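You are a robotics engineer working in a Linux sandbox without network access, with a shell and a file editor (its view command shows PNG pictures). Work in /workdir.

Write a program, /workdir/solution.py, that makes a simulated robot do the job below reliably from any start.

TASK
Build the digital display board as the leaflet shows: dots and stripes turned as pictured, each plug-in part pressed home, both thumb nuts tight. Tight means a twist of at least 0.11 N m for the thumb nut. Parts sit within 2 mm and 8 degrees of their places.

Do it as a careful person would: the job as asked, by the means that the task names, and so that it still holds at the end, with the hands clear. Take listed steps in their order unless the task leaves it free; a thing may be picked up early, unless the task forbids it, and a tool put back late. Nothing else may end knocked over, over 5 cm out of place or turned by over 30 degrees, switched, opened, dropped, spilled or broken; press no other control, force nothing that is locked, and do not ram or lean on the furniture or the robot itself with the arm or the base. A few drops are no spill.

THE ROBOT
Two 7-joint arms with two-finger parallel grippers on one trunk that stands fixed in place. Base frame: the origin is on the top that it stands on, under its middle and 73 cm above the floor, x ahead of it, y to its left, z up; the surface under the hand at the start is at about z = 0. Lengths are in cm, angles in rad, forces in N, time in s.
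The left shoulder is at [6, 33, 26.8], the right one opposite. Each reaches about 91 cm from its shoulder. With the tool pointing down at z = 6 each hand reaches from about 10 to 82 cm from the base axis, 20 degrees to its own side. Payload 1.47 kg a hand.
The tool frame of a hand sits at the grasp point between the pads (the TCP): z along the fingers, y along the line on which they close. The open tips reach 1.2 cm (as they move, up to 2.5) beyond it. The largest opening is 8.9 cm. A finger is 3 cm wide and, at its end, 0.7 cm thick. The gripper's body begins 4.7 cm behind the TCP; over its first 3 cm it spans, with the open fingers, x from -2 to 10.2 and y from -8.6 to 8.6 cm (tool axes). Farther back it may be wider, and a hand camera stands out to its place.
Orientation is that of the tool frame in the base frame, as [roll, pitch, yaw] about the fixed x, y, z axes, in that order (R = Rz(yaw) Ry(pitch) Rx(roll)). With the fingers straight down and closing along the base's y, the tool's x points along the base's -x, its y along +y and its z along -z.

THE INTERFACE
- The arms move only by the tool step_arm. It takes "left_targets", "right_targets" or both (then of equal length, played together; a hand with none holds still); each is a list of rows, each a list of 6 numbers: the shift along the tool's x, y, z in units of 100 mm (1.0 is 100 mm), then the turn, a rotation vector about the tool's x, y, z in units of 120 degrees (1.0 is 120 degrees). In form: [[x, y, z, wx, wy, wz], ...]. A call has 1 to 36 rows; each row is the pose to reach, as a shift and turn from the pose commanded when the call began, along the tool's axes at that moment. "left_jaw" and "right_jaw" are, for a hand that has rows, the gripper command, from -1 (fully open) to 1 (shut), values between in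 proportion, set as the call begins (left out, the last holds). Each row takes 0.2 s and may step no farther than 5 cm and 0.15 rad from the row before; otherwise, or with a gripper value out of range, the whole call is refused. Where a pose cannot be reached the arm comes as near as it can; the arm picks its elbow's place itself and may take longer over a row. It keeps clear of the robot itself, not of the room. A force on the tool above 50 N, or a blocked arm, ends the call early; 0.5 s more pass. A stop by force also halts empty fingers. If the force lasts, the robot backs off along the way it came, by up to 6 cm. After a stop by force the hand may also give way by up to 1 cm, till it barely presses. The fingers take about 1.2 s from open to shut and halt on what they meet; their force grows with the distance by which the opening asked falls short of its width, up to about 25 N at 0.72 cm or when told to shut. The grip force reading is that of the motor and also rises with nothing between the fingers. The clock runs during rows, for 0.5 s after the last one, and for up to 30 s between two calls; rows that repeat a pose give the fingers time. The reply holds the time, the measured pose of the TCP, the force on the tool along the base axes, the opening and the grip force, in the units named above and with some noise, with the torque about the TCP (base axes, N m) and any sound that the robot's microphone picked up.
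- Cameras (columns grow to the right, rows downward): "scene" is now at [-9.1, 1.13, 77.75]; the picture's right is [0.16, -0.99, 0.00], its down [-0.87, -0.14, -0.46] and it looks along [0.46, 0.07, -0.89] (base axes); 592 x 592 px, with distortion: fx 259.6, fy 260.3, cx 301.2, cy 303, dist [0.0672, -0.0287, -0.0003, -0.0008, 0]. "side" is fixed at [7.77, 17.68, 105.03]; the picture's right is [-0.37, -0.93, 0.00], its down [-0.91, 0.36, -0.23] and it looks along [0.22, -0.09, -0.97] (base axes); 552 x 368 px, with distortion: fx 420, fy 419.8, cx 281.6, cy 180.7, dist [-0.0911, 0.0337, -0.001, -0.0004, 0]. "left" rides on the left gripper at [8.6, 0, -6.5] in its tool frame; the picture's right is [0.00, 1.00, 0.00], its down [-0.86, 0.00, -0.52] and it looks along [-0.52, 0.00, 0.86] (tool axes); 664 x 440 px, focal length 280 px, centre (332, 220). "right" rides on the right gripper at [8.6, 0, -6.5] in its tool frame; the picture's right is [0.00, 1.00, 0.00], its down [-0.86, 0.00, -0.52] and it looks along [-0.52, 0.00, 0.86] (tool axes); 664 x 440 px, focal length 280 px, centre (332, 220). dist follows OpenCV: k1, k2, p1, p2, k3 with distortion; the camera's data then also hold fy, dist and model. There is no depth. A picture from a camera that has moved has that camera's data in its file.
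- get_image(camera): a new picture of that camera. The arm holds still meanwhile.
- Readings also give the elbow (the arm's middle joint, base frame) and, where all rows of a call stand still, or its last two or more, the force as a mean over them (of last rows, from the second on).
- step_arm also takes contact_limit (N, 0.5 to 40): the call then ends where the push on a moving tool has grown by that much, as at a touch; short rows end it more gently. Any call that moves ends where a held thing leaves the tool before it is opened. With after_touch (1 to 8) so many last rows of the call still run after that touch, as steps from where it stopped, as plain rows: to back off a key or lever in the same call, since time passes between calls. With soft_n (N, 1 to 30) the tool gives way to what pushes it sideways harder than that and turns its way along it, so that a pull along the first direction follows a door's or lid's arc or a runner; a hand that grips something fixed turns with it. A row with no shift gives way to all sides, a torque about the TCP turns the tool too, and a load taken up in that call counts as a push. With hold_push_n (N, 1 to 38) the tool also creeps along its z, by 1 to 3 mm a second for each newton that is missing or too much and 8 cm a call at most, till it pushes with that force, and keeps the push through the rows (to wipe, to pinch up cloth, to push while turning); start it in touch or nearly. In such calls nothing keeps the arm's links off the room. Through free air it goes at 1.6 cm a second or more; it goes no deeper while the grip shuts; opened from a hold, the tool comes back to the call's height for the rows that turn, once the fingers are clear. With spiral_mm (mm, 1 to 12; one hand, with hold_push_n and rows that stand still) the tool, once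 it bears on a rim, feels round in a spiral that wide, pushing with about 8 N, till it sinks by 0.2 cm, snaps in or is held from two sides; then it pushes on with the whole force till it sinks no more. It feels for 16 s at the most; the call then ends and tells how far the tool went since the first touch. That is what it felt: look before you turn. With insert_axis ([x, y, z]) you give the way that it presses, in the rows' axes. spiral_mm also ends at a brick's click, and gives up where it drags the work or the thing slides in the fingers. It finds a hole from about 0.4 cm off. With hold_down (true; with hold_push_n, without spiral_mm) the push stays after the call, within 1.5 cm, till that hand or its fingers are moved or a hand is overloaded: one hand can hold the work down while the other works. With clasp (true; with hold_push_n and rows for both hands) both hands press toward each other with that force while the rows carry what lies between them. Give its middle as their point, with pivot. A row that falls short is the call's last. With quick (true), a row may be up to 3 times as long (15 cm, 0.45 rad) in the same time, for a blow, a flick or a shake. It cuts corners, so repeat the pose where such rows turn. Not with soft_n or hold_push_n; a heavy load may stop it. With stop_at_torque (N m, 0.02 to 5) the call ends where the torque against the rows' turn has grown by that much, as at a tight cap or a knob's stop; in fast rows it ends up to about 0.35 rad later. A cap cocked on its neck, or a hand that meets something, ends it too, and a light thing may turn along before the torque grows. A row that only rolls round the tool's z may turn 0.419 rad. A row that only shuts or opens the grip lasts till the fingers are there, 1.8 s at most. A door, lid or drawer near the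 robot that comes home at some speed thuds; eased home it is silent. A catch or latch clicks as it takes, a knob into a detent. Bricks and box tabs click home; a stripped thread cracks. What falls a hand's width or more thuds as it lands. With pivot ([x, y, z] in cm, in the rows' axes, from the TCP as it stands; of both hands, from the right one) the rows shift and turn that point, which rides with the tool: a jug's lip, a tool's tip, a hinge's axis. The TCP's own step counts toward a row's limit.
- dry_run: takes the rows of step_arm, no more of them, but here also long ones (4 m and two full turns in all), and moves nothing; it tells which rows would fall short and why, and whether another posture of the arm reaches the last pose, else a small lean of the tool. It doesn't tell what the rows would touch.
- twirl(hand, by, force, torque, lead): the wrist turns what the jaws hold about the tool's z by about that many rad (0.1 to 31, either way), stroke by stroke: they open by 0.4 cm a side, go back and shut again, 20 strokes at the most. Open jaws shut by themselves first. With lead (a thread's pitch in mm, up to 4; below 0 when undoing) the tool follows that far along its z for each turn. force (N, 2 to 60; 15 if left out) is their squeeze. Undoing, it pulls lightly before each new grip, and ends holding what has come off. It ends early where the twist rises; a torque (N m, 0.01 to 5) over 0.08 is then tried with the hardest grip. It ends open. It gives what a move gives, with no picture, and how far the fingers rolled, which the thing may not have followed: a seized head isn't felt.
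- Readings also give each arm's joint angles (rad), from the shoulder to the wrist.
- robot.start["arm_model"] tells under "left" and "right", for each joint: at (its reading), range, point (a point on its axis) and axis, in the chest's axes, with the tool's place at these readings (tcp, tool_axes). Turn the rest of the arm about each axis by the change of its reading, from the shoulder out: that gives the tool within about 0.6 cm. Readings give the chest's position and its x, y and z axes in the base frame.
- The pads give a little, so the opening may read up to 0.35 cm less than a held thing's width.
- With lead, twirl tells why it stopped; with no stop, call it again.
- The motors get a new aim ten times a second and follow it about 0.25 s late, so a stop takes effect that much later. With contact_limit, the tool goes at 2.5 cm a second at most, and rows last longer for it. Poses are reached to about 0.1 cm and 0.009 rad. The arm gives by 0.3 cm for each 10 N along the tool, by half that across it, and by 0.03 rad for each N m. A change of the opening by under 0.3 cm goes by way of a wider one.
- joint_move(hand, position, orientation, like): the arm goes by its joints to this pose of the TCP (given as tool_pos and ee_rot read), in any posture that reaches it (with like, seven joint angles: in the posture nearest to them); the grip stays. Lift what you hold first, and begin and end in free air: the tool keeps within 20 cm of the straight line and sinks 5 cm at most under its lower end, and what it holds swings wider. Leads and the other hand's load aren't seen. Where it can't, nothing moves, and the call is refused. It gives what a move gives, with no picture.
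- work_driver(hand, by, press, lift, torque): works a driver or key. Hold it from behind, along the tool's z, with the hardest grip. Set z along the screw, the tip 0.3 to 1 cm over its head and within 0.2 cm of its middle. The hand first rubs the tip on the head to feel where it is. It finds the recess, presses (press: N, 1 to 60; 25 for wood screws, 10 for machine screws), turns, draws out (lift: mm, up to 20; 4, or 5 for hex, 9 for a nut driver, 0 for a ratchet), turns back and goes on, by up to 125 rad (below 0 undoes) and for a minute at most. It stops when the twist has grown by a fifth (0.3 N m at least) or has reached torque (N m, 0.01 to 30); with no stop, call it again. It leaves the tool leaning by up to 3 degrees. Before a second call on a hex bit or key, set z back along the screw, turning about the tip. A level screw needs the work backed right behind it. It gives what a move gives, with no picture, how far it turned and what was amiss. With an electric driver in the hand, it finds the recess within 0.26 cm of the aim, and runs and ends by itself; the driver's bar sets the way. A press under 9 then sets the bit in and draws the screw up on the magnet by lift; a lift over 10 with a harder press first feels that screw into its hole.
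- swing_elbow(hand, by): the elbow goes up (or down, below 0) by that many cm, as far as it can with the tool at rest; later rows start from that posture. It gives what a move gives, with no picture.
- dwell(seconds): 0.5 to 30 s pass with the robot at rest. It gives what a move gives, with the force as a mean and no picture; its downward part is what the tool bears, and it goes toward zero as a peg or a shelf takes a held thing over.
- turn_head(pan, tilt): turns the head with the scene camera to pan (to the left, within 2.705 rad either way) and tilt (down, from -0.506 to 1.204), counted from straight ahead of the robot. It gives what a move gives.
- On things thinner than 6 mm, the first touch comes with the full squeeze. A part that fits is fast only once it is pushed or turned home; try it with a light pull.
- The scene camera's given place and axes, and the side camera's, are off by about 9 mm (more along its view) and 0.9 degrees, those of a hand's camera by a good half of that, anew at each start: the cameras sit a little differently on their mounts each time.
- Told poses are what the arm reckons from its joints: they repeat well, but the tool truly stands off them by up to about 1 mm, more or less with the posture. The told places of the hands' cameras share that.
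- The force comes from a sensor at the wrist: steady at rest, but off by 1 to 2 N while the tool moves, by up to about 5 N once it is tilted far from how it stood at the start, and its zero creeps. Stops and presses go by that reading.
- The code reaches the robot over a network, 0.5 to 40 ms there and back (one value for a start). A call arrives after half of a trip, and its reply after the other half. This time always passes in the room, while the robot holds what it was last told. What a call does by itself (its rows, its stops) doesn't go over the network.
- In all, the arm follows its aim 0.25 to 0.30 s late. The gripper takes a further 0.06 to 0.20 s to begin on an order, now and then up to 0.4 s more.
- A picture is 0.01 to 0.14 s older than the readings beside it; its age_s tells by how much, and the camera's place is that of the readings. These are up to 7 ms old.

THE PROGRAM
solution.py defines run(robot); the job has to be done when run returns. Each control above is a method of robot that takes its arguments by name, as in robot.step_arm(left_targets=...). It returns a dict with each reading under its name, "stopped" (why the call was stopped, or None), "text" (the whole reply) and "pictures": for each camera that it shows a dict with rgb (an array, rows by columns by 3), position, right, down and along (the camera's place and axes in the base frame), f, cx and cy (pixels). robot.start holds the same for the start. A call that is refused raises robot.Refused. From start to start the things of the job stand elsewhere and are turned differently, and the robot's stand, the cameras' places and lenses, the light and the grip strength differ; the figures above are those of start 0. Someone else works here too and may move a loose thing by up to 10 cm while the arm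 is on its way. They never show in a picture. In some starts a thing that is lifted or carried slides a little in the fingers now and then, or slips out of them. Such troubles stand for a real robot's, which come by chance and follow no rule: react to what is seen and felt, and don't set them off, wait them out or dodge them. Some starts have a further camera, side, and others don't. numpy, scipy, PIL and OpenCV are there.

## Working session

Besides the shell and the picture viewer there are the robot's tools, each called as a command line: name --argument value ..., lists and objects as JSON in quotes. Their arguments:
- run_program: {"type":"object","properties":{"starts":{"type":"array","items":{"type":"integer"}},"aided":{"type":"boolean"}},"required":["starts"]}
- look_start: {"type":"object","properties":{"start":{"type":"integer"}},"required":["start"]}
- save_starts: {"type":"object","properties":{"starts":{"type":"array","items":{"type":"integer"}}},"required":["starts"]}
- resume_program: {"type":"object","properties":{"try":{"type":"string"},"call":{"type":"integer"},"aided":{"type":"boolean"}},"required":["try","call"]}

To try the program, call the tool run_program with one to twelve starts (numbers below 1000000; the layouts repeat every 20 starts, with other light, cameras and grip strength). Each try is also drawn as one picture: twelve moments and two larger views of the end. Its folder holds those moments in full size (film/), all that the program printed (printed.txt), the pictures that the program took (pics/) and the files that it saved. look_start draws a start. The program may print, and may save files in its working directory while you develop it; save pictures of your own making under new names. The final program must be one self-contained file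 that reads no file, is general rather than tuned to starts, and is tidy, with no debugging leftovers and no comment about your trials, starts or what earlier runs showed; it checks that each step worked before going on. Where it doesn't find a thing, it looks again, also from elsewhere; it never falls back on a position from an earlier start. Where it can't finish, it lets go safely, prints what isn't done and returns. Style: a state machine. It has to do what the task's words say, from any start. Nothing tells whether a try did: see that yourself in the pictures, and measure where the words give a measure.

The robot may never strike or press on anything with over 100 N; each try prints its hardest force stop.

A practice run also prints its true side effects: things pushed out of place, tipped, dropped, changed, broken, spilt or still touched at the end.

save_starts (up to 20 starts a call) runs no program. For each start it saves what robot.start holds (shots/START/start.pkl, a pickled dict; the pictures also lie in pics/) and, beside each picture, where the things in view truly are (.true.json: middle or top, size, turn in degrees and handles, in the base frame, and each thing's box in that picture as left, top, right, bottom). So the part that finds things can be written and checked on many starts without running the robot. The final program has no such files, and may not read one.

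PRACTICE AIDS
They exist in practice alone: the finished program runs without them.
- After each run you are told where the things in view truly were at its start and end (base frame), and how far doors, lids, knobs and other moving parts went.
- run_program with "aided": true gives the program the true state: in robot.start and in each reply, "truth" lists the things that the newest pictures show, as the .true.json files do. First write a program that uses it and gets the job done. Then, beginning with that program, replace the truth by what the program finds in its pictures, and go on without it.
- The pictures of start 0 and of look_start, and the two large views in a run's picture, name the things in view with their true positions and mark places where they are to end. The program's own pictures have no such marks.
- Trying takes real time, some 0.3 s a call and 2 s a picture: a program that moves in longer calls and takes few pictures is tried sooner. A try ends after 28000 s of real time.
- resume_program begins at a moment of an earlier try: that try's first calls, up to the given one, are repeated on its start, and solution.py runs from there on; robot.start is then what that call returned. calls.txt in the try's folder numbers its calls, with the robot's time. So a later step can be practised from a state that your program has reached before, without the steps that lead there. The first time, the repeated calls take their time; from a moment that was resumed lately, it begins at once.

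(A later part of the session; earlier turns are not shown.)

```bash
cd /workdir && wc -l src/*.py exp/log.py && cat mk.sh lg.sh py
```

```text
    71 src/a_geom.py
    88 src/b_kin.py
   139 src/c_solid.py
   255 src/d_models.py
   245 src/e_view.py
   172 src/f_fit.py
   315 src/g_arm.py
    73 src/h_scene.py
   332 src/i_parts.py
   291 src/j_grasp.py
    66 src/k_hand.py
   420 src/l_job.py
    86 exp/log.py
  2553 total
#!/bin/bash
cat src/[a-z]_*.py exp/log.py "$@" > solution.py
#!/bin/bash
# lg.sh RUN START FROM_STATE TO_STATE : part of a log
f=$(printf 'runs/%03d_start%s/log.txt' $1 $2)
sed -n "/^\[$3\] /,/^\[$4\] /p" $f | cut -c1-${5:-190}
#!/bin/bash
cd /workdir; PYTHONPATH=/workdir:/workdir/exp:$PYTHONPATH exec python3 "$@"
```

```bash
cd /workdir && cat src/l_job.py
```

```text
# ----------------------------------------------------------------------------
# The job, as a state machine
# ----------------------------------------------------------------------------

MOST_SETBACKS, MOST_MOVES = 10, 12
NUT_TORQUE, THREAD_PITCH = 0.16, 0.07


class State(Enum):
    FIND_BOARD = auto()
    CALIBRATE = auto()
    SURVEY = auto()
    CHOOSE = auto()
    SEARCH = auto()
    INSPECT = auto()
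    PLAN = auto()
    PICK = auto()
    SET_DOWN = auto()
    SEAT = auto()
    VERIFY = auto()
    PRESS = auto()
    TIGHTEN = auto()
    FINAL_CHECK = auto()
    RECOVER = auto()
    FINISH = auto()
    DONE = auto()


class Job:
    """Each state is the method of its name, which does one step, checks it and gives the next state."""

    def __init__(self, robot):
        self.rig = Rig(robot)
        self.arms = list(self.rig.arms.values())
        self.table = None
        self.board_views = {}
        self.seat = self.part = self.move = None
        self.views, self.hints = [], []
        self.setbacks = self.moves = 0
        self.snapped = self.pressed = False
        self.tight = set()

    def run(self, state=State.FIND_BOARD):
        while state is not State.DONE:
            state = self.step(state)

    def step(self, state):
        try:
            return getattr(self, f"on_{state.name.lower()}")()
        except (Trouble, self.rig.robot.Refused) as trouble:
            print(f"{self.seat.label if self.seat else 'setting up'}: {trouble}")
            self.setbacks += 1
            if isinstance(trouble, Slipped):
                self.hints.append(trouble.place)
            if state is State.FINISH:
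                return State.DONE
            return State.RECOVER if self.setbacks < MOST_SETBACKS else State.FINISH

    # -- helpers

    def park(self, arm):
        y = min(39, self.table.board[1, 3] + 38) if arm.name == "left" else -42
        arm.park([pose([x, y, 26], downward(side)) for x in (26, 30) for side in (-30, 0, 30)])

    def use(self, arm):
        """Only one arm at a time is out over the table."""
        if self.rig.busy is arm.other:
            self.park(arm.other)
        self.rig.busy = arm
        return arm

    def look_at(self, point, arm=None, side=None, close=True):
        """Views of a point by the given arm, or else by the handier one."""
        def distance(candidate):
            return np.linalg.norm(point - candidate.chain.shoulder) - 12 * (candidate is self.rig.busy)

        arm = arm or min(self.arms, key=distance)
        try:
            return look_at(self.use(arm), point, side, close)
        except NoWay:
            return look_at(self.use(arm.other), point, None, close)

    def update_room(self):
        board = self.table.board[:3, 3]
        anywhere = [pose([board[0] + 14, y, 0]) for y in (-42, 0, 42)]
        self.rig.room = room_shape(board, [self.table.fixtures[LEAFLET]] if LEAFLET in self.table.fixtures else anywhere)
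        self.rig.relief = self.table.relief()

    def place_of(self, seat):
        return self.table.board @ seat.place

    def check_board(self, views):
        if self.table.adjust_fixture(BOARD, views) < 0.3 and not self.table.follow_fixture(BOARD, views):
            self.hints.append(None)
            raise Trouble("the board is not where it was")

    # -- getting to know the table

    def on_find_board(self):
        board = rough_board(self.rig.robot.start["pictures"].values())
        for pan, tilt in ((0, 1.0), (0.6, 1.0), (-0.6, 1.0), (0, 0.6)):
            if board is None:
                self.rig.call("turn_head", pan=pan, tilt=tilt)
                board = rough_board([self.rig.robot.get_image(camera="scene")["pictures"]["scene"]])
        if board is None:
            raise Trouble("the board is not in sight")
        self.table = Table(board)
        self.update_room()
        self.rig.busy = self.rig.arms["right"]
        return State.CALIBRATE

    def on_calibrate(self):
        """Learn how a hand's camera sits, from four sides over the board."""
        arm = self.use(next(arm for arm in self.arms if arm not in self.board_views))
        place = self.table.board[:3, 3] + 10.5 * Z
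        postures = arm.best_postures([pose(place, downward(0))])[0]
        if not len(postures):
            raise NoWay(f"the {arm.name} arm does not reach the board")
        sense = np.sign(arm.chain.frames(postures[:1])[0, 6, 2, :3] @ arm.chain.axes[6])
        sides = sorted(np.arange(0, 360, 90) + 35 * self.setbacks, key=lambda side: wrap(np.degrees(postures[0, 6]) + sense * side))
        views = []
        for side in sides:
            with suppress(NoWay):
                arm.travel(pose(place, downward(side)), width=FULL_OPENING * (side != sides[-1]))
                arm.stay(2)
                views.append(arm.look())
        if len(views) < 3:
            raise NoWay(f"the {arm.name} hand can't turn over the board")
        for view in views:
            view.develop()
            view.expect([])
        board = self.table.board if self.board_views else seek(views, BOARD, range(-120, -59, 5))[0]
        board, share = calibrate(arm.camera, views, board)
        note("calibrated", round(share, 2), board[:2, 3].round(2), round(heading(board[:3, 0]), 2), np.median(arm.camera.casts, axis=0).round(2))
        if share < 0.45:
            arm.camera.error = np.eye(4)
            raise Trouble(f"the {arm.name} camera does not make out the board")
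        self.table.fixtures[BOARD] = board
        self.board_views[arm] = views + self.sweep(arm)
        return State.SURVEY if len(self.board_views) == 2 else State.CALIBRATE

    def sweep(self, arm):
        """Views of the arm's half of the table."""
        x, y = self.table.board[:2, 3] + RANDOM.uniform(-3, 3, 2) * (self.seat is not None)
        views = []
        for ahead, aside in ((11, 7), (11, 22), (11, 37), (-11, 37), (-11, 22), (-11, 7)):
            point = [max(17, x + ahead), y + (aside if arm.name == "left" else -aside), 0]
            with suppress(NoWay):
                arm.travel_to_any([[looking(point, 22, side, 25, 6)] for side in (-120, -90, -60, 60, 90, 120)], width=0)
                views.append(arm.look())
        return views

    def on_survey(self):
        """Map the whole table anew."""
        views = []
        for arm in sorted(self.arms, key=lambda arm: arm is not self.rig.busy):
            views += self.board_views[arm] or self.sweep(self.use(arm))
            self.board_views[arm] = []
        self.table.map(views)
        self.update_room()
        return State.CHOOSE

    # -- finding the next part

    def on_choose(self):
        seat = next((seat for seat in SEATS if seat not in self.table.seated or (seat.kind.name == "nut" and seat not in self.tight)), None)
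        if seat is not self.seat:
            self.seat, self.setbacks, self.moves = seat, 0, 0
        if seat is None:
            return State.FINAL_CHECK
        if seat in self.table.seated:
            return State.TIGHTEN
        parts = [part for part in self.table.loose if part.kind is seat.kind]
        parts = [part for part in parts if part.belief > SURE] or parts
        if not parts or self.hints:
            return State.SEARCH
        self.update_room()
        moves = [Planner(self.rig, self.table, part).to_seat(seat, self.arms) for part in parts]
        self.part, self.move = min(zip(parts, moves), key=lambda pair: pair[1].cost if pair[1] else MOST_COST + 1 / pair[0].belief)
        return State.INSPECT

    def on_search(self):
        """Look where something went missing, then closer at doubtful parts, then everywhere."""
        if self.hints:
            point = self.hints.pop()
            if point is None:
                return State.SURVEY
            views = self.look_at(point * [1, 1, 0], close=False)
            self.table.remap(views, point, 14)
            return State.CHOOSE
        doubtful = self.table.doubtful()
        if doubtful:
            self.part, self.move = doubtful[0], None
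            return State.INSPECT
        self.hints.append(None)
        self.setbacks += 2
        raise Trouble(f"no {self.seat.kind.name} is in sight")

    def on_inspect(self):
        """Look closely at the part and at what lies next to it."""
        table, point = self.table, self.part.middle
        side = heading((self.move.start @ self.move.hold)[:3, 0]) if self.move else None
        self.views = self.look_at(point, self.move and self.move.arm, side)
        for shape, _ in around(table.fixtures.items(), point, 2):
            if shape is not LEAFLET:
                table.adjust_fixture(shape, self.views)
        neighbours = [part for part in table.loose if part is not self.part and np.linalg.norm(part.middle - point) < 4.5]
        self.part = table.review(self.views, self.part, afresh=True)
        if not self.part:
            self.hints.append(point)
            raise Trouble("the part is not where it was seen")
        for part in neighbours:
            table.review(self.views, part)
        table.find_parts(self.views, plan_round(point, 5, 5))
        return State.PLAN if self.part.kind is self.seat.kind else State.CHOOSE

    def on_plan(self):
        """Find a way to the seat; failing that, make room."""
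        self.update_room()
        self.moves += 1
        if self.moves > MOST_MOVES:
            return State.FINISH
        self.move = Planner(self.rig, self.table, self.part).next_move(self.seat, self.arms, FAIR_COST + 3 * (self.moves - 1))
        if self.move:
            return State.PICK
        points = np.array([self.part.middle, self.place_of(self.seat)[:3, 3]])
        gaps = {part: part.kind.shape.distance(apply(inv(part.pose), points)).min() for part in self.table.loose if part is not self.part}
        for part in sorted(gaps, key=gaps.get):
            self.move = gaps[part] < 4 and Planner(self.rig, self.table, part).aside(self.arms)
            if self.move:
                self.part = part
                return State.PICK
        raise Trouble("there is no way to take hold of the part")

    # -- moving it

    def on_pick(self):
        move, kind, arm = self.move, self.part.kind, self.use(self.move.arm)
        grasp = move.start @ move.hold
        arm.approach(shifted(grasp, HOVER * way_out(grasp)), [grasp], move.width + 2 * move.gap)
        view = arm.look()
        start = self.table.track(self.part, move.start, view, [other for other in self.views if other.camera is view.camera])
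        if start is None:
            self.setbacks += 1
            return State.INSPECT if self.setbacks < MOST_SETBACKS else State.FINISH
        grasp = start @ move.hold
        arm.glide(shifted(grasp, 1.5 * way_out(grasp)), grasp, step=0.3, rest=1, contact_limit=4)
        if np.linalg.norm(arm.pose[:3, 3] - grasp[:3, 3]) > 0.3:
            raise Trouble("the fingers met something on their way down")
        arm.stay(2, width=0)
        if not arm.holds(move.width):
            raise Trouble(f"the fingers shut to {arm.opening:.1f} cm instead of {move.width:.1f}")
        move.hold = move.hold @ pose((inv(grasp) @ arm.pose)[:3, 3] * [1, 0, 1])
        arm.held, arm.held_width = (kind, inv(move.hold)), move.width
        self.table.loose.remove(self.part)
        arm.glide(shifted(arm.aim, 1.0 * Z), shifted(arm.aim, 2.5 * Z), step=0.5)
        if kind.name == "buzzer" and start[2, 2] > 0.9:
            arm.rise()
            turn, plain = pin_turn(arm.look(), kind, arm.pose @ inv(move.hold))
            note("pins", turn, round(plain, 2))
            if plain > 0.3 and abs(turn) > 8:
                move.hold = pose(R=rot(Z, -turn)) @ move.hold
                arm.held = kind, inv(move.hold)
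                self.move = Planner(self.rig, self.table, self.part).carry_on(move, self.seat)
                if not self.move:
                    self.move = move
                    raise Trouble("the pins point the wrong way for this grip")
        return State.SEAT if self.move.seats else State.SET_DOWN

    def on_set_down(self):
        move, arm, kind = self.move, self.move.arm, self.part.kind
        T = move.goal @ move.hold
        arm.approach(shifted(T, 0.5 * Z), [T])
        drop = apply(move.goal, kind.shape.corners)[:, 2].min()
        sink(arm, arm.aim, 0.5 + 0.1 * (drop < 0.1), 2)
        self.table.loose.append(replace(self.part, pose=shifted(move.goal, -drop * Z), leaning=False, inspected=False))
        let_go(arm, WIDE_GAP)
        return State.CHOOSE

    def on_seat(self):
        """Lower the part into its seat; if it stands on the rim, feel for the seat a little to each side."""
        move, arm, seat = self.move, self.move.arm, self.seat
        tool = inv(self.table.board) @ move.goal @ move.hold
        lift = max(0.0, (apply(inv(self.table.board) @ move.goal, seat.kind.middle) - apply(seat.place, seat.kind.middle))[2])
        above = seat.entry - lift + 0.3
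        arm.approach(shifted(self.table.board @ tool, (above + 0.3) * Z), [self.table.board @ tool])
        self.check_board([arm.look()])
        home = self.table.board @ tool
        across = unit(home[:3, 1] * [1, 1, 0])
        for ahead, aside in PROBES:
            start = shifted(home, above * Z + ahead * np.cross(across, Z) + aside * across)
            arm.glide(shifted(arm.aim, max(0, start[2, 3] - arm.aim[2, 3]) * Z), start, step=0.3, rest=1)
            self.snapped = sink(arm, start, above + (0 if lift > 0.1 else 0.15 + GIVE * seat.push), seat.push)
            short = arm.pose[2, 3] - home[2, 3]
            note("push", ahead, aside, round(short, 2), self.snapped)
            if self.snapped or short < max(0.2, above - (0.65 if seat.snaps else 0.6)):
                self.table.loose.append(replace(self.part, pose=self.place_of(seat), leaning=True))
                self.part, self.pressed = self.table.loose[-1], False
                let_go(arm)
                return State.VERIFY
        raise Trouble("the part does not go in")

    def on_verify(self):
        seat, arm = self.seat, self.rig.busy
        views = [arm.look()]
        self.table.loose.remove(self.part)
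        self.check_board(views)
        shown = self.table.shows(views, seat.kind, self.place_of(seat))
        if not (self.snapped if seat.snaps else shown):
            views = self.look_at(apply(self.place_of(seat), seat.kind.middle), arm)
            self.check_board(views)
            self.table.loose.append(self.part)
            self.part = self.table.review(views, self.part)
            if not self.part:
                self.hints.append(self.place_of(seat)[:3, 3])
                raise Trouble("the part is not in its seat")
            shift, turn = misfit(self.part, self.place_of(seat))
            note("misfit", shift.round(2), round(turn), round(self.part.belief, 1))
            if self.part.kind is not seat.kind or np.hypot(*shift[:2]) > 0.25 or turn > 15:
                raise Trouble("the part lies askew")
            if shift[2] > 0.18 or (seat.snaps and not self.pressed):
                return State.PRESS
            self.table.loose.remove(self.part)
        self.table.seated[seat] = seat.place
        return State.CHOOSE

    def on_press(self):
        """Push a part that stands proud home with the shut fingertips."""
        self.setbacks += 1
        if self.setbacks > MOST_SETBACKS / 2:
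            raise Trouble("the part does not go home")
        arm, seat, relief = self.rig.busy, self.seat, self.table.relief(without=[self.part])
        top = np.r_[self.part.middle[:2], apply(self.place_of(seat), seat.kind.shape.corners)[:, 2].max() + fingertip(0)]
        tools = [pose(top, downward(side)) for side in range(0, 360, 30)]
        costs = [crowding(T[:3, :3], [top], 0, 0, relief, self.rig.room)[0] + arm.reach_cost(T) for T in tools]
        if not np.isfinite(min(costs)):
            raise NoWay("there is no room to press the part")
        T, above = tools[np.argmin(costs)], seat.entry + 0.4
        arm.approach(shifted(T, above * Z), [T], 0)
        force = seat.push + 4
        self.snapped = sink(arm, arm.aim, above + 0.15 + GIVE * force, force)
        arm.glide(shifted(arm.aim, 2.5 * Z), width=2.5, rest=1)
        self.part.pose, self.pressed = self.place_of(seat), True
        return State.VERIFY

    def on_tighten(self):
        """Turn a nut down until the twist at the wrist rises to the torque asked for."""
        seat, table, kind = self.seat, self.table, self.seat.kind
        width, foot = kind.size[0], table.seated[seat][2, 3]

        def tool(R):
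            return pose(self.place_of(seat)[:3, 3] * [1, 1, 0] + (foot + 0.17 + fingertip(width)) * Z, R)

        options = [(arm.reach_cost(tool(downward(side))) + (arm is not self.rig.busy), arm, side) for arm in self.arms for side in range(0, 360, 45)]
        _, arm, side = min(options, key=lambda option: option[0])
        self.use(arm).approach(shifted(tool(downward(side)), HOVER * Z), [tool(downward(side))], width + 1.0)
        self.check_board([arm.look()])
        for _ in range(5):
            T = tool(downward(heading(arm.pose[:3, 0])))
            arm.glide(T, step=0.3, rest=1, contact_limit=5)
            if np.linalg.norm(arm.pose[:3, 3] - T[:3, 3]) > 0.3:
                raise Trouble("the fingers met something beside the nut")
            reply = self.rig.call("twirl", hand=arm.name, by=31, lead=10 * THREAD_PITCH, torque=NUT_TORQUE)
            arm.aim = arm.pose
            rolled = re.search(r"fingers rolled: (-?[\d.]+)", reply["text"])
            foot = max(TIGHT_NUT, foot - (abs(float(rolled[1])) if rolled else 0) * THREAD_PITCH / (2 * np.pi))
            table.seated[seat] = shifted(seat.place, (foot - seat.place[2, 3]) * Z)
            if reply["stopped"]:
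                break
        arm.glide(shifted(arm.aim, 3 * Z), step=0.7, rest=1)
        views = [arm.look()]
        self.check_board(views)
        down = shifted(seat.place, (TIGHT_NUT - seat.place[2, 3]) * Z)
        del table.seated[seat]
        seen = table.shows(views, kind, table.board @ down)
        table.seated[seat] = down if seen else shifted(seat.place, (foot - seat.place[2, 3]) * Z)
        if "torque" not in (reply["stopped"] or "") or not seen:
            raise Trouble(f"the nut is not tight yet ({reply['stopped']})")
        self.tight.add(seat)
        return State.CHOOSE

    def on_final_check(self):
        return State.FINISH

    # -- when something goes wrong, and at the end

    def on_recover(self):
        """Put down what is held and get clear, then take stock."""
        arm = self.rig.busy
        if arm and arm.held and arm.holds(arm.held_width):
            self.move = Planner(self.rig, self.table, self.part).carry_on(self.move, None)
            if self.move:
                return State.SET_DOWN
            self.hints.append(arm.pose[:3, 3])
        if arm:
            arm.aim = arm.pose
            if arm.held or arm.headroom(arm.pose) < -0.2:
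                let_go(arm, rise=1.5)
            arm.rise()
        return State.FIND_BOARD if not self.table else State.CALIBRATE if len(self.board_views) < 2 else State.CHOOSE

    def on_finish(self):
        left = [seat.label for seat in SEATS if not self.table or seat not in self.table.seated or (seat.kind.name == "nut" and seat not in self.tight)]
        print("Not done: " + ", ".join(left) if left else "The board is built.")
        arm = self.rig.busy
        if arm and self.on_recover() is State.SET_DOWN:
            self.on_set_down()
        if arm:
            self.park(arm)
        return State.DONE


def note(*words):
    pass


def run(robot):
    cv2.setNumThreads(1)
    Job(robot).run()
```

```bash
cd /workdir && cat src/a_geom.py src/d_models.py src/k_hand.py
```

```text
import re
from contextlib import suppress
from dataclasses import dataclass, replace
from enum import Enum, auto

import cv2
import numpy as np
from scipy.spatial import ConvexHull
from scipy.spatial.distance import cdist
from scipy.spatial.transform import Rotation

# ----------------------------------------------------------------------------
# Geometry. Lengths are in cm, poses are 4 x 4 matrices in the base frame.
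# ----------------------------------------------------------------------------

X, Y, Z = np.eye(3)


def unit(v):
    v = np.asarray(v, float)
    return v / np.maximum(np.linalg.norm(v, axis=-1, keepdims=True), 1e-12)


def rot(axis, degrees):
    return Rotation.from_rotvec(np.radians(degrees) * unit(axis)).as_matrix()


def pose(p=(0, 0, 0), R=None):
    T = np.eye(4)
    T[:3, 3] = p
    if R is not None:
        T[:3, :3] = R
    return T


def inv(T):
    return pose(-T[:3, :3].T @ T[:3, 3], T[:3, :3].T)


def apply(T, points):
    return np.asarray(points, float) @ T[:3, :3].T + T[:3, 3]


def shifted(T, by):
    return pose(T[:3, 3] + by, T[:3, :3])


def twist(v):
    """The pose of a shift v[:3] and a rotation vector v[3:]."""
    return pose(v[:3], cv2.Rodrigues(np.array(v[3:6], float))[0])


def rotvec(R):
    return Rotation.from_matrix(R).as_rotvec()


def angle_between(a, b):
    return float(np.degrees(np.arccos(np.clip(unit(a) @ unit(b), -1, 1))))


def heading(v):
    return float(np.degrees(np.arctan2(v[1], v[0])))


def wrap(degrees, period=360):
    return (degrees + period / 2) % period - period / 2


def downward(side, lean=0.0):
    """Tool axes with the camera toward the heading `side`, raised by `lean` degrees."""
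    return rot(Z, side) @ rot(Y, -lean) @ np.diag([1.0, -1.0, -1.0])

# ----------------------------------------------------------------------------
# The kit, the fixtures and the hand
# ----------------------------------------------------------------------------

PIN = 0.55
PCB_TOP, SOCKET_TOP, TIGHT_NUT = 1.6, 2.2, 3.55
STUDS = {"left": -7.9, "right": 7.9}
FULL_OPENING = 8.89


@dataclass(eq=False)
class Kind:
    """A sort of part. Its frame stands at its foot; a round body has its axis along z."""

    name: str
    size: tuple
    solids: list
    pins: list = ()
    round: bool = False
    spins: int = 1
    flips: bool = False

    def __post_init__(self):
        self.middle = np.array([0, 0, PIN * bool(self.pins) + self.size[2] / 2])
        self.half = np.array(self.size) / 2
        self.body = Shape(self.solids)
        self.shape = Shape(self.solids + list(self.pins))
        flips = [np.eye(3), rot(X, 180)][:1 + self.flips]
        self.same = [self.turned(rot(Z, 360 * i / self.spins) @ R) for i in range(self.spins) for R in flips]
        self.rests, self.firmness = self._rests()

    def turned(self, R):
        return pose(self.middle) @ pose(R=R) @ pose(-self.middle)

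    def _rests(self):
        """The poses in which the part lies on a level surface with its middle above the origin, and how firmly."""
        rests, firmness = [], []
        corners = self.shape.corners - self.middle
        for facet in ConvexHull(corners).equations:
            up, height = -facet[:3], -facet[3]
            R = Rotation.align_vectors([Z], [up])[0].as_matrix()
            feet = (corners[corners @ up < 0.02 - height] @ R[:2].T).astype(np.float32)
            margin = cv2.pointPolygonTest(cv2.convexHull(feet), (0, 0), True)
            if self.round and abs(up[2]) < 0.05:
                up, R, margin = Y, rot(X, 90), 0.2 * self.size[2]
            known = any(up @ (rest @ T)[2, :3] > 0.99 for rest in rests for T in self.same)
            if height < 2 and (margin > 0.145 * height or up[2] > 0.999) and not known:
                rests.append(pose(height * Z, R) @ pose(-self.middle))
                firmness.append(margin / height)
        return rests, firmness


def block(length, width, height, paint, top=None, x=0, y=0, z=0, **flags):
    return prism(oblong(x, y, length, width), z, z + height, paint, top, **flags)


def disc(diameter, height, paint, top=None, bottom=None, x=0, y=0, z=0, n=24):
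    return prism(circle(x, y, diameter / 2, n), z, z + height, paint, top, bottom)


def dot(x, y, diameter, z, paint):
    return mark(circle(x, y, diameter / 2, 12), z, paint)


def combs(length, apart):
    return [block(length, 0.08, PIN, "pins", y=y, thin=True) for y in (-apart / 2, apart / 2)]


def legs(apart):
    return [block(0.1, 0.1, PIN, "wire", x=x) for x in (-apart / 2, apart / 2)]


def digit():
    top = PIN + 0.85
    bars = [oblong(0.11 * y - 0.065, y, 1.0, 0.26) for y in (-1.19, 0, 1.19)]
    bars += [[(x + 0.11 * b + a, b) for a, b in oblong(0, y, 0.26, 0.95)] for x in (-0.63, 0.52) for y in (-0.6, 0.6)]
    marks = [mark(bar, top, "white") for bar in bars] + [dot(0.9, -1.24, 0.36, top, "red")]
    return Kind("digit", (2.5, 3.4, 0.85), [block(2.5, 3.4, 0.85, "grey", "face", z=PIN), *marks], combs(1.2, 2.54))


def colon():
    marks = [dot(0, y, 0.38, PIN + 0.85, "white") for y in (-0.6, 0.6)]
    return Kind("colon", (1.0, 3.4, 0.85), [block(1.0, 3.4, 0.85, "grey", "black", z=PIN), *marks], combs(0.45, 2.54), spins=2)


def chip(name, length, width, spot, text, rows):
    marks = [dot(*spot, 0.3, PIN + 0.45, "white"), mark(oblong(0.2, 0, text, 0.33), PIN + 0.45, "text")]
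    return Kind(name, (length, width, 0.45), [block(length, width, 0.45, "black", z=PIN), *marks], combs(length - 0.35, rows))


def capacitor(name, diameter, height, paint, apart):
    sleeve = ["stripe" if abs(i - 13) <= 1 else paint for i in range(27)]
    marks = [dot(0, 0, 0.8 * diameter, PIN + height, "lid"), mark(oblong(-0.45 * diameter, 0, 0.1 * diameter, 0.32 * diameter), PIN + height, "stripe")]
    return Kind(name, (diameter, diameter, height), [disc(diameter, height, sleeve, z=PIN, n=27), *marks], legs(apart), round=True)


def ring(name, diameter, height, paint, top, hole):
    mouth = dot(0, 0, hole, height, "hole")
    solids = [disc(diameter, height, paint, top, top), mouth, mouth.moved(pose(height * Z, rot(X, 180)))]
    return Kind(name, (diameter, diameter, height), solids, round=True, spins=24, flips=True)


def cap(paint):
    solids = [disc(1.28, 0.92, paint), dot(0, 0, 0.45, 0, "hole").moved(pose(R=rot(X, 180)))]
    return Kind(f"{paint} cap", (1.28, 1.28, 0.92), solids, round=True, spins=24)


def pane():
    outline = [(i * x, j * y) for i, j in ((1, 1), (-1, 1), (-1, -1), (1, -1)) for x, y in ((8.8, 1.85), (8.55, 2.1))[::i * j]]
    holes = [dot(x, 0, 0.48, 0.25, "hole") for x in (-7.9, 7.9)]
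    return Kind("pane", (17.6, 4.2, 0.25), [prism(outline, 0, 0.25, "glass"), *holes], spins=2)


KINDS = {kind.name: kind for kind in [
    digit(), colon(), pane(), cap("red"), cap("yellow"),
    chip("long chip", 3.55, 1.5, (-1.37, -0.51), 1.5, 1.2),
    chip("short chip", 2.0, 1.0, (-0.58, -0.29), 1.0, 0.76),
    capacitor("blue capacitor", 1.3, 2.15, "blue", 0.5),
    capacitor("brown capacitor", 1.0, 1.55, "brown", 0.35),
    Kind("relay", (1.9, 1.5, 1.45), [block(1.9, 1.5, 1.45, "orange", z=PIN)], combs(1.25, 1.0), spins=2),
    Kind("buzzer", (1.6, 1.6, 0.95), [disc(1.6, 0.95, "black", z=PIN), dot(0, 0, 0.26, PIN + 0.95, "pit")], legs(0.65),
         round=True, spins=2),
    Kind("fuse", (0.62, 0.62, 3.2), [disc(0.62, 0.6, "metal", n=12), disc(0.58, 2.0, "white", z=0.6, n=12),
                                     disc(0.62, 0.6, "metal", z=2.6, n=12)], round=True, spins=24, flips=True),
    Kind("cell", (2.0, 2.0, 0.32), [disc(2.0, 0.32, "metal", "mirror", "mirror")], round=True, spins=24, flips=True),
    ring("spacer", 1.1, 1.7, "nylon", "white", 0.5),
    ring("nut", 1.8, 0.72, "knurl", "brass", 0.44),
]}


@dataclass(eq=False)
class Seat:
    """Where a part belongs in the board's frame: x runs to the right and y to the back."""

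    label: str
    kind: Kind
    place: np.ndarray
    entry: float = PIN  # how far above its place the part first meets the board
    push: float = 14.0  # the force that sends it home, N
    snaps: bool = True
    drop: float = 0.0  # how far above its place it may be let go


def lying(name, x, y, z, R):
    """The pose of a part on its side, from its middle."""
    return pose([x, y, z], R) @ pose(-KINDS[name].middle)


def seat(label, name, x, y, z=SOCKET_TOP - PIN, R=None, **how):
    return Seat(label, KINDS[name], pose([x, y, z]) if R is None else lying(name, x, y, z, R), **how)


SEATS = [
    *[seat(f"digit {i + 1}", "digit", x, 3.3) for i, x in enumerate((-5.1, -2.2, 2.2, 5.1))],
    seat("colon", "colon", 0, 3.3),
    seat("long chip", "long chip", -5.2, -1.2), seat("short chip", "short chip", -0.4, -1.2),
    seat("brown capacitor", "brown capacitor", 6.8, -1.2), seat("blue capacitor", "blue capacitor", 3.4, -1.2),
    seat("buzzer", "buzzer", -3.4, -4.3), seat("relay", "relay", -6.8, -4.3),
    seat("fuse", "fuse", 0.1, -4.3, 2.4, rot(Y, 90) @ rot(Z, 90), entry=0.5),
    seat("cell", "cell", 3.5, -4.3, 2.6, rot(X, 90), entry=0.9, push=4, snaps=False, drop=0.5),
    *[seat(f"{paint} cap", f"{paint} cap", x, -4.3, 2.05, entry=0.45, push=17) for paint, x in (("red", 6.1), ("yellow", 8.3))],
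    *[seat(f"{side} spacer", "spacer", x, 3.3, PCB_TOP, entry=2.95, push=4, snaps=False, drop=1.0) for side, x in STUDS.items()],
    seat("pane", "pane", 0, 3.3, 3.3, entry=1.25, push=4, snaps=False),
    *[seat(f"{side} nut", "nut", x, 3.3, 3.9, entry=0.65, push=4, snaps=False) for side, x in STUDS.items()],
]

# Where the rack keeps parts, in its own frame.
HOMES = {"pane": pose([0, 4.2, 2]), "fuse": lying("fuse", 0.45, -4.8, 2, rot(Y, 90) @ rot(Z, 90)), "cell": lying("cell", 5.4, -4.8, 2, rot(X, 90))}


def socket(x, y, length, width, slot, apart, foot=PCB_TOP, paint="black"):
    slots = [mark(oblong(x, y + dy, slot, 0.16), foot + 0.6, "pit") for dy in {-apart / 2, apart / 2}]
    return [block(length, width, 0.6, paint, x=x, y=y, z=foot), *slots]


def board_shape():
    solids = [block(23.35, 13.1, 0.5, "navy", y=0.15)]
    for i in (-1, 1):
        for j in (-1, 1):
            solids += [block(0.5, 1.7, 1.22, "navy", x=9.8 * i, y=0.15 + 5.7 * j, z=0.5),
                       block(1.2, 0.5, 1.22, "navy", x=8.95 * i, y=0.15 + 6.3 * j, z=0.5)]
        solids += [dot(10.8 * i, 0.15, 0.8, 0.5, "metal"), disc(0.36, 2.95, "metal", x=7.9 * i, y=3.3, z=PCB_TOP, n=8),
                   block(0.5, 0.9, 0.9, "metal", x=0.1 + i, y=-4.3, z=PCB_TOP, thin=True),
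                   block(0.1, 0.6, 1.0, "metal", x=0.1 + 1.73 * i, y=-4.3, z=PCB_TOP, thin=True),
                   block(1.2, 1.2, 0.43, "black", x=7.2 + 1.1 * i, y=-4.3, z=PCB_TOP),
                   disc(0.4, 0.47, "metal", x=7.2 + 1.1 * i, y=-4.3, z=2.03, n=8)]
    solids += [block(19, 12, 0.16, "green", y=0.15, z=PCB_TOP - 0.16), block(2.6, 0.9, 0.9, "black", x=3.5, y=-4.3, z=PCB_TOP)]
    for row in [(x, 3.3, 2.3, 3.2, 1.32, 2.54) for x in (-5.1, -2.2, 2.2, 5.1)] + [
            (0, 3.3, 1.0, 3.2, 0.56, 2.54), (-5.2, -1.2, 3.8, 1.8, 3.35, 1.2), (-0.4, -1.2, 2.2, 1.3, 1.75, 0.76),
            (3.4, -1.2, 1.3, 0.9, 0.65, 0), (6.8, -1.2, 1.1, 0.9, 0.49, 0), (-6.8, -4.3, 2.1, 1.7, 1.35, 1.0),
            (-3.4, -4.3, 1.5, 1.0, 0.9, 0)]:
        solids += socket(*row)
    return Shape(solids, 0.25)


def foam_shape():
    solids = [block(18, 13.6, 1.0, "pink")]
    for row in [(x, 4.0, 2.5, 3.4, 1.35, 2.54) for x in (-6.6, -2.2, 2.2, 6.6)] + [
            (-7.0, -2.6, 1.2, 3.4, 0.6, 2.54), (-2.0, -0.4, 4.0, 2.0, 3.4, 1.2), (2.8, -0.4, 1.5, 1.1, 0.7, 0),
            (6.8, -0.4, 1.3, 1.1, 0.55, 0), (-2.0, -4.4, 2.4, 1.5, 1.8, 0.76), (2.8, -4.4, 2.3, 1.9, 1.4, 1.0),
            (6.8, -4.4, 1.7, 1.2, 0.95, 0)]:
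        solids += socket(*row, foot=1.0, paint="pink")
    return Shape(solids, 0.3)


def rack_shape():
    solids = [block(19, 13.6, 1.0, "pine"), block(2.9, 1.1, 0.8, "pine", x=5.4, y=-4.8, z=1)]
    for i in (-1, 1):
        solids += [block(0.75, 3.2, 1.0, "pine", x=5.5 * i, y=4.2, z=1), block(0.35, 1.25, 0.9, "pine", x=0.45 + i, y=-4.8, z=1),
                   disc(0.3, 0.8, "pine", x=-5.4 + 1.8 * i, y=-0.6, z=1, n=6)]
    return Shape(solids, 0.3)


BOARD, FOAM, RACK = board_shape(), foam_shape(), rack_shape()
LEAFLET = Shape([prism([(0, 0), (22, 0), (22, 34), (20, 34)], -21, 21, "print").moved(pose(R=rot(X, 90)))], 0.5)
FULL_RACK = Shape(RACK.solids + [KINDS["pane"].solids[0].moved(HOMES["pane"])], 0.3)


# The camera mast and the columns of the arms.
STAND = Shape([disc(9.9, 5.5, "black", n=16), disc(7, 9, "black", n=12), block(20, 5.3, 2.6, "black", x=-2.7, z=8.1),
               disc(4, 75, "black", n=8).moved(pose([-0.5, 0, 10], rot(Y, -9))),
               *[disc(width, height, "paper", x=6, y=y, n=16) for y in (33, -33) for width, height in ((9.6, 20), (12.8, 1.2))]], 0.3)


def room_shape(board, leaflets):
    """What the arms keep clear of, from the board's place and the poses that the leaflet may have."""
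    walls = [block(400, 100, 280, "paper", y=board[1] + 61.5 + 50, z=-80), block(100, 400, 280, "paper", x=board[0] + 39 + 50, z=-80)]
    return Shape(walls + STAND.solids + [solid.moved(T) for T in leaflets for solid in LEAFLET.solids])


# Spheres round the hand in the tool frame (x, y, z, radius); the last HAND_TIPS are the fingers.
HAND_BALLS = np.array([[0, 0, -13, 5], [0, 2.5, -8.5, 4], [0, -2.5, -8.5, 4], [0, 6, -5, 2.6], [0, -6, -5, 2.6],
                       [8.9, 0, -6.8, 2.3], [6, 0, -10, 2.3], [0, 2.5, -2, 2.2], [0, -2.5, -2, 2.2], [0, 0, 0.8, 1.7]])
HAND_TIPS = 3


def fingertip(opening):
    """How far the fingers reach beyond the TCP."""
    return np.sqrt(5.5 ** 2 - (opening / 2 - 0.9) ** 2) - 3.03


def finger_solids(opening):
    """The plate, the rib and the links of both fingers, in the tool frame."""
    y, z = 0.51 * opening - 0.014, fingertip(opening)

    def rib(half, outline):
        return prism(outline, -half, half, "black").moved(pose(R=np.array([Y, Z, X]).T))

    plate = [(-1.6, z - 4.1), (-1.6, z - 0.23), (-1.37, z), (1.37, z), (1.6, z - 0.23), (1.6, z - 4.1)]
    finger = [prism(plate, -y - 0.62, -y, "black").moved(pose(R=rot(X, 90))),
              rib(0.8, oblong(y + 0.96, z - 2.4, 0.69, 2.48)),
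              rib(2.3, [(y + 0.1, z - 4.4), (y + 0.7, z - 3.9), (y + 1.5, z - 4.2), (y + 1.6, z - 5.0), (2.7, -7.5), (0.3, -7.5)]),
              rib(1.1, [(y, z - 3.4), (y + 1.5, z - 3.4), (0.6 * y + 4.5, -5.5), (0.6 * y + 0.7, -5.5)])]
    return finger + [solid.moved(pose(R=rot(Z, 180))) for solid in finger]

# ----------------------------------------------------------------------------
# What a hand does with a part
# ----------------------------------------------------------------------------

HOVER, GIVE = 2.2, 0.035  # how far above a part the hand checks its aim; how far the arm gives for each newton
PROBES = [(0, 0), (0.2, 0), (-0.2, 0), (0, 0.18), (0, -0.18), (0.4, 0), (-0.4, 0)]


def viewpoints(arm, point, side, height, lean, slant, width):
    """Two tool poses whose camera sees a point from about that height, `slant` degrees off the vertical."""
    T = looking(point, (height - point[2]) / np.cos(np.radians(slant)), side, lean, CAMERA_TILT - lean - slant)
    T = shifted(T, max(0, -arm.headroom(T, width)) * Z)
    return [shifted(T, way * 4.5 * T[:3, 1]) for way in (1, -1)]


def look_at(arm, point, side=None, close=True):
    """Two views of what lies round a point, taken from the given side if that can be done."""
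    styles = [(12.5, 0, 14), (14, 12, 0), (17, 25, -20)] if close else [(21, 22, 3), (21, 30, -25)]
    width = FULL_OPENING if close else 0
    trials = [(styles[0], [side])] * (side is not None) + [(style, range(0, 360, 30)) for style in styles]
    for style, sides in trials:
        pairs = [viewpoints(arm, point, side, *style, width) for side in sides]
        try:
            way = arm.travel_to_any([sorted(pair, key=lambda T: np.linalg.norm(T[:3, 3] - arm.aim[:3, 3])) for pair in pairs], width)
        except NoWay:
            continue
        first = arm.look()
        arm.travel(way[1])
        return [first, arm.look()]
    raise NoWay(f"the {arm.name} camera can't get a view of {point.round(0)}")


def sink(arm, start, depth, force):
    """Go straight down from a pose, slowly where things may meet, till the depth or the force is reached. Tells if it snapped."""
    steps, step = [0.0], 0.08 if force > 6 else 0.06
    while steps[-1] < depth:
        steps.append(min(depth, steps[-1] + (0.25 if 0.9 < steps[-1] < depth - 1 else step)))
    snaps = arm.rig.snaps
    arm.follow([shifted(start, -down * Z) for down in steps[1:]], contact_limit=force, rest=1)
    return arm.rig.snaps > snaps


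def let_go(arm, gap=TIGHT_GAP, rise=2.5):
    """Ease off, open the fingers a little and draw them back."""
    if np.linalg.norm(arm.pose[:3, 3] - arm.aim[:3, 3]) > 0.1:
        arm.follow([arm.pose])
    arm.held = None
    arm.stay(2, width=arm.opening + 2 * gap)
    arm.glide(shifted(arm.aim, 1.2 * way_out(arm.aim)), shifted(arm.aim, rise * way_out(arm.aim)), step=0.7, rest=1)


def pin_turn(view, kind, T):
    """By how many degrees a round part with two pins is turned from the pose T, and how plainly its pins show."""
    turns = np.arange(-90, 90, 4)
    grey = np.log(view.rgb.astype(np.float32).sum(2) + 24)
    eye = view.eye[:3, 3]
    scores = []
    for turn in turns:
        place = T @ pose(R=rot(Z, turn))
        points = np.array([(*pin.corners.mean(0)[:2], z) for pin in kind.pins for z in np.linspace(0.05, PIN, 8)])
        points = points[~kind.body.hides(points, apply(inv(place), eye), 0.03)]
        pixels = view.project(apply(place, points))[:, None] + np.array([[-2.6, 0], [0, 0], [2.6, 0]])
        left, middle, right = cv2.remap(grey, pixels.astype(np.float32), None, cv2.INTER_LINEAR).T if len(points) else np.zeros((3, 1))
        scores.append(np.sum(np.abs(middle - (left + right) / 2) - np.abs(left - right) / 2))
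    return turns[np.argmax(scores)], max(scores)
```

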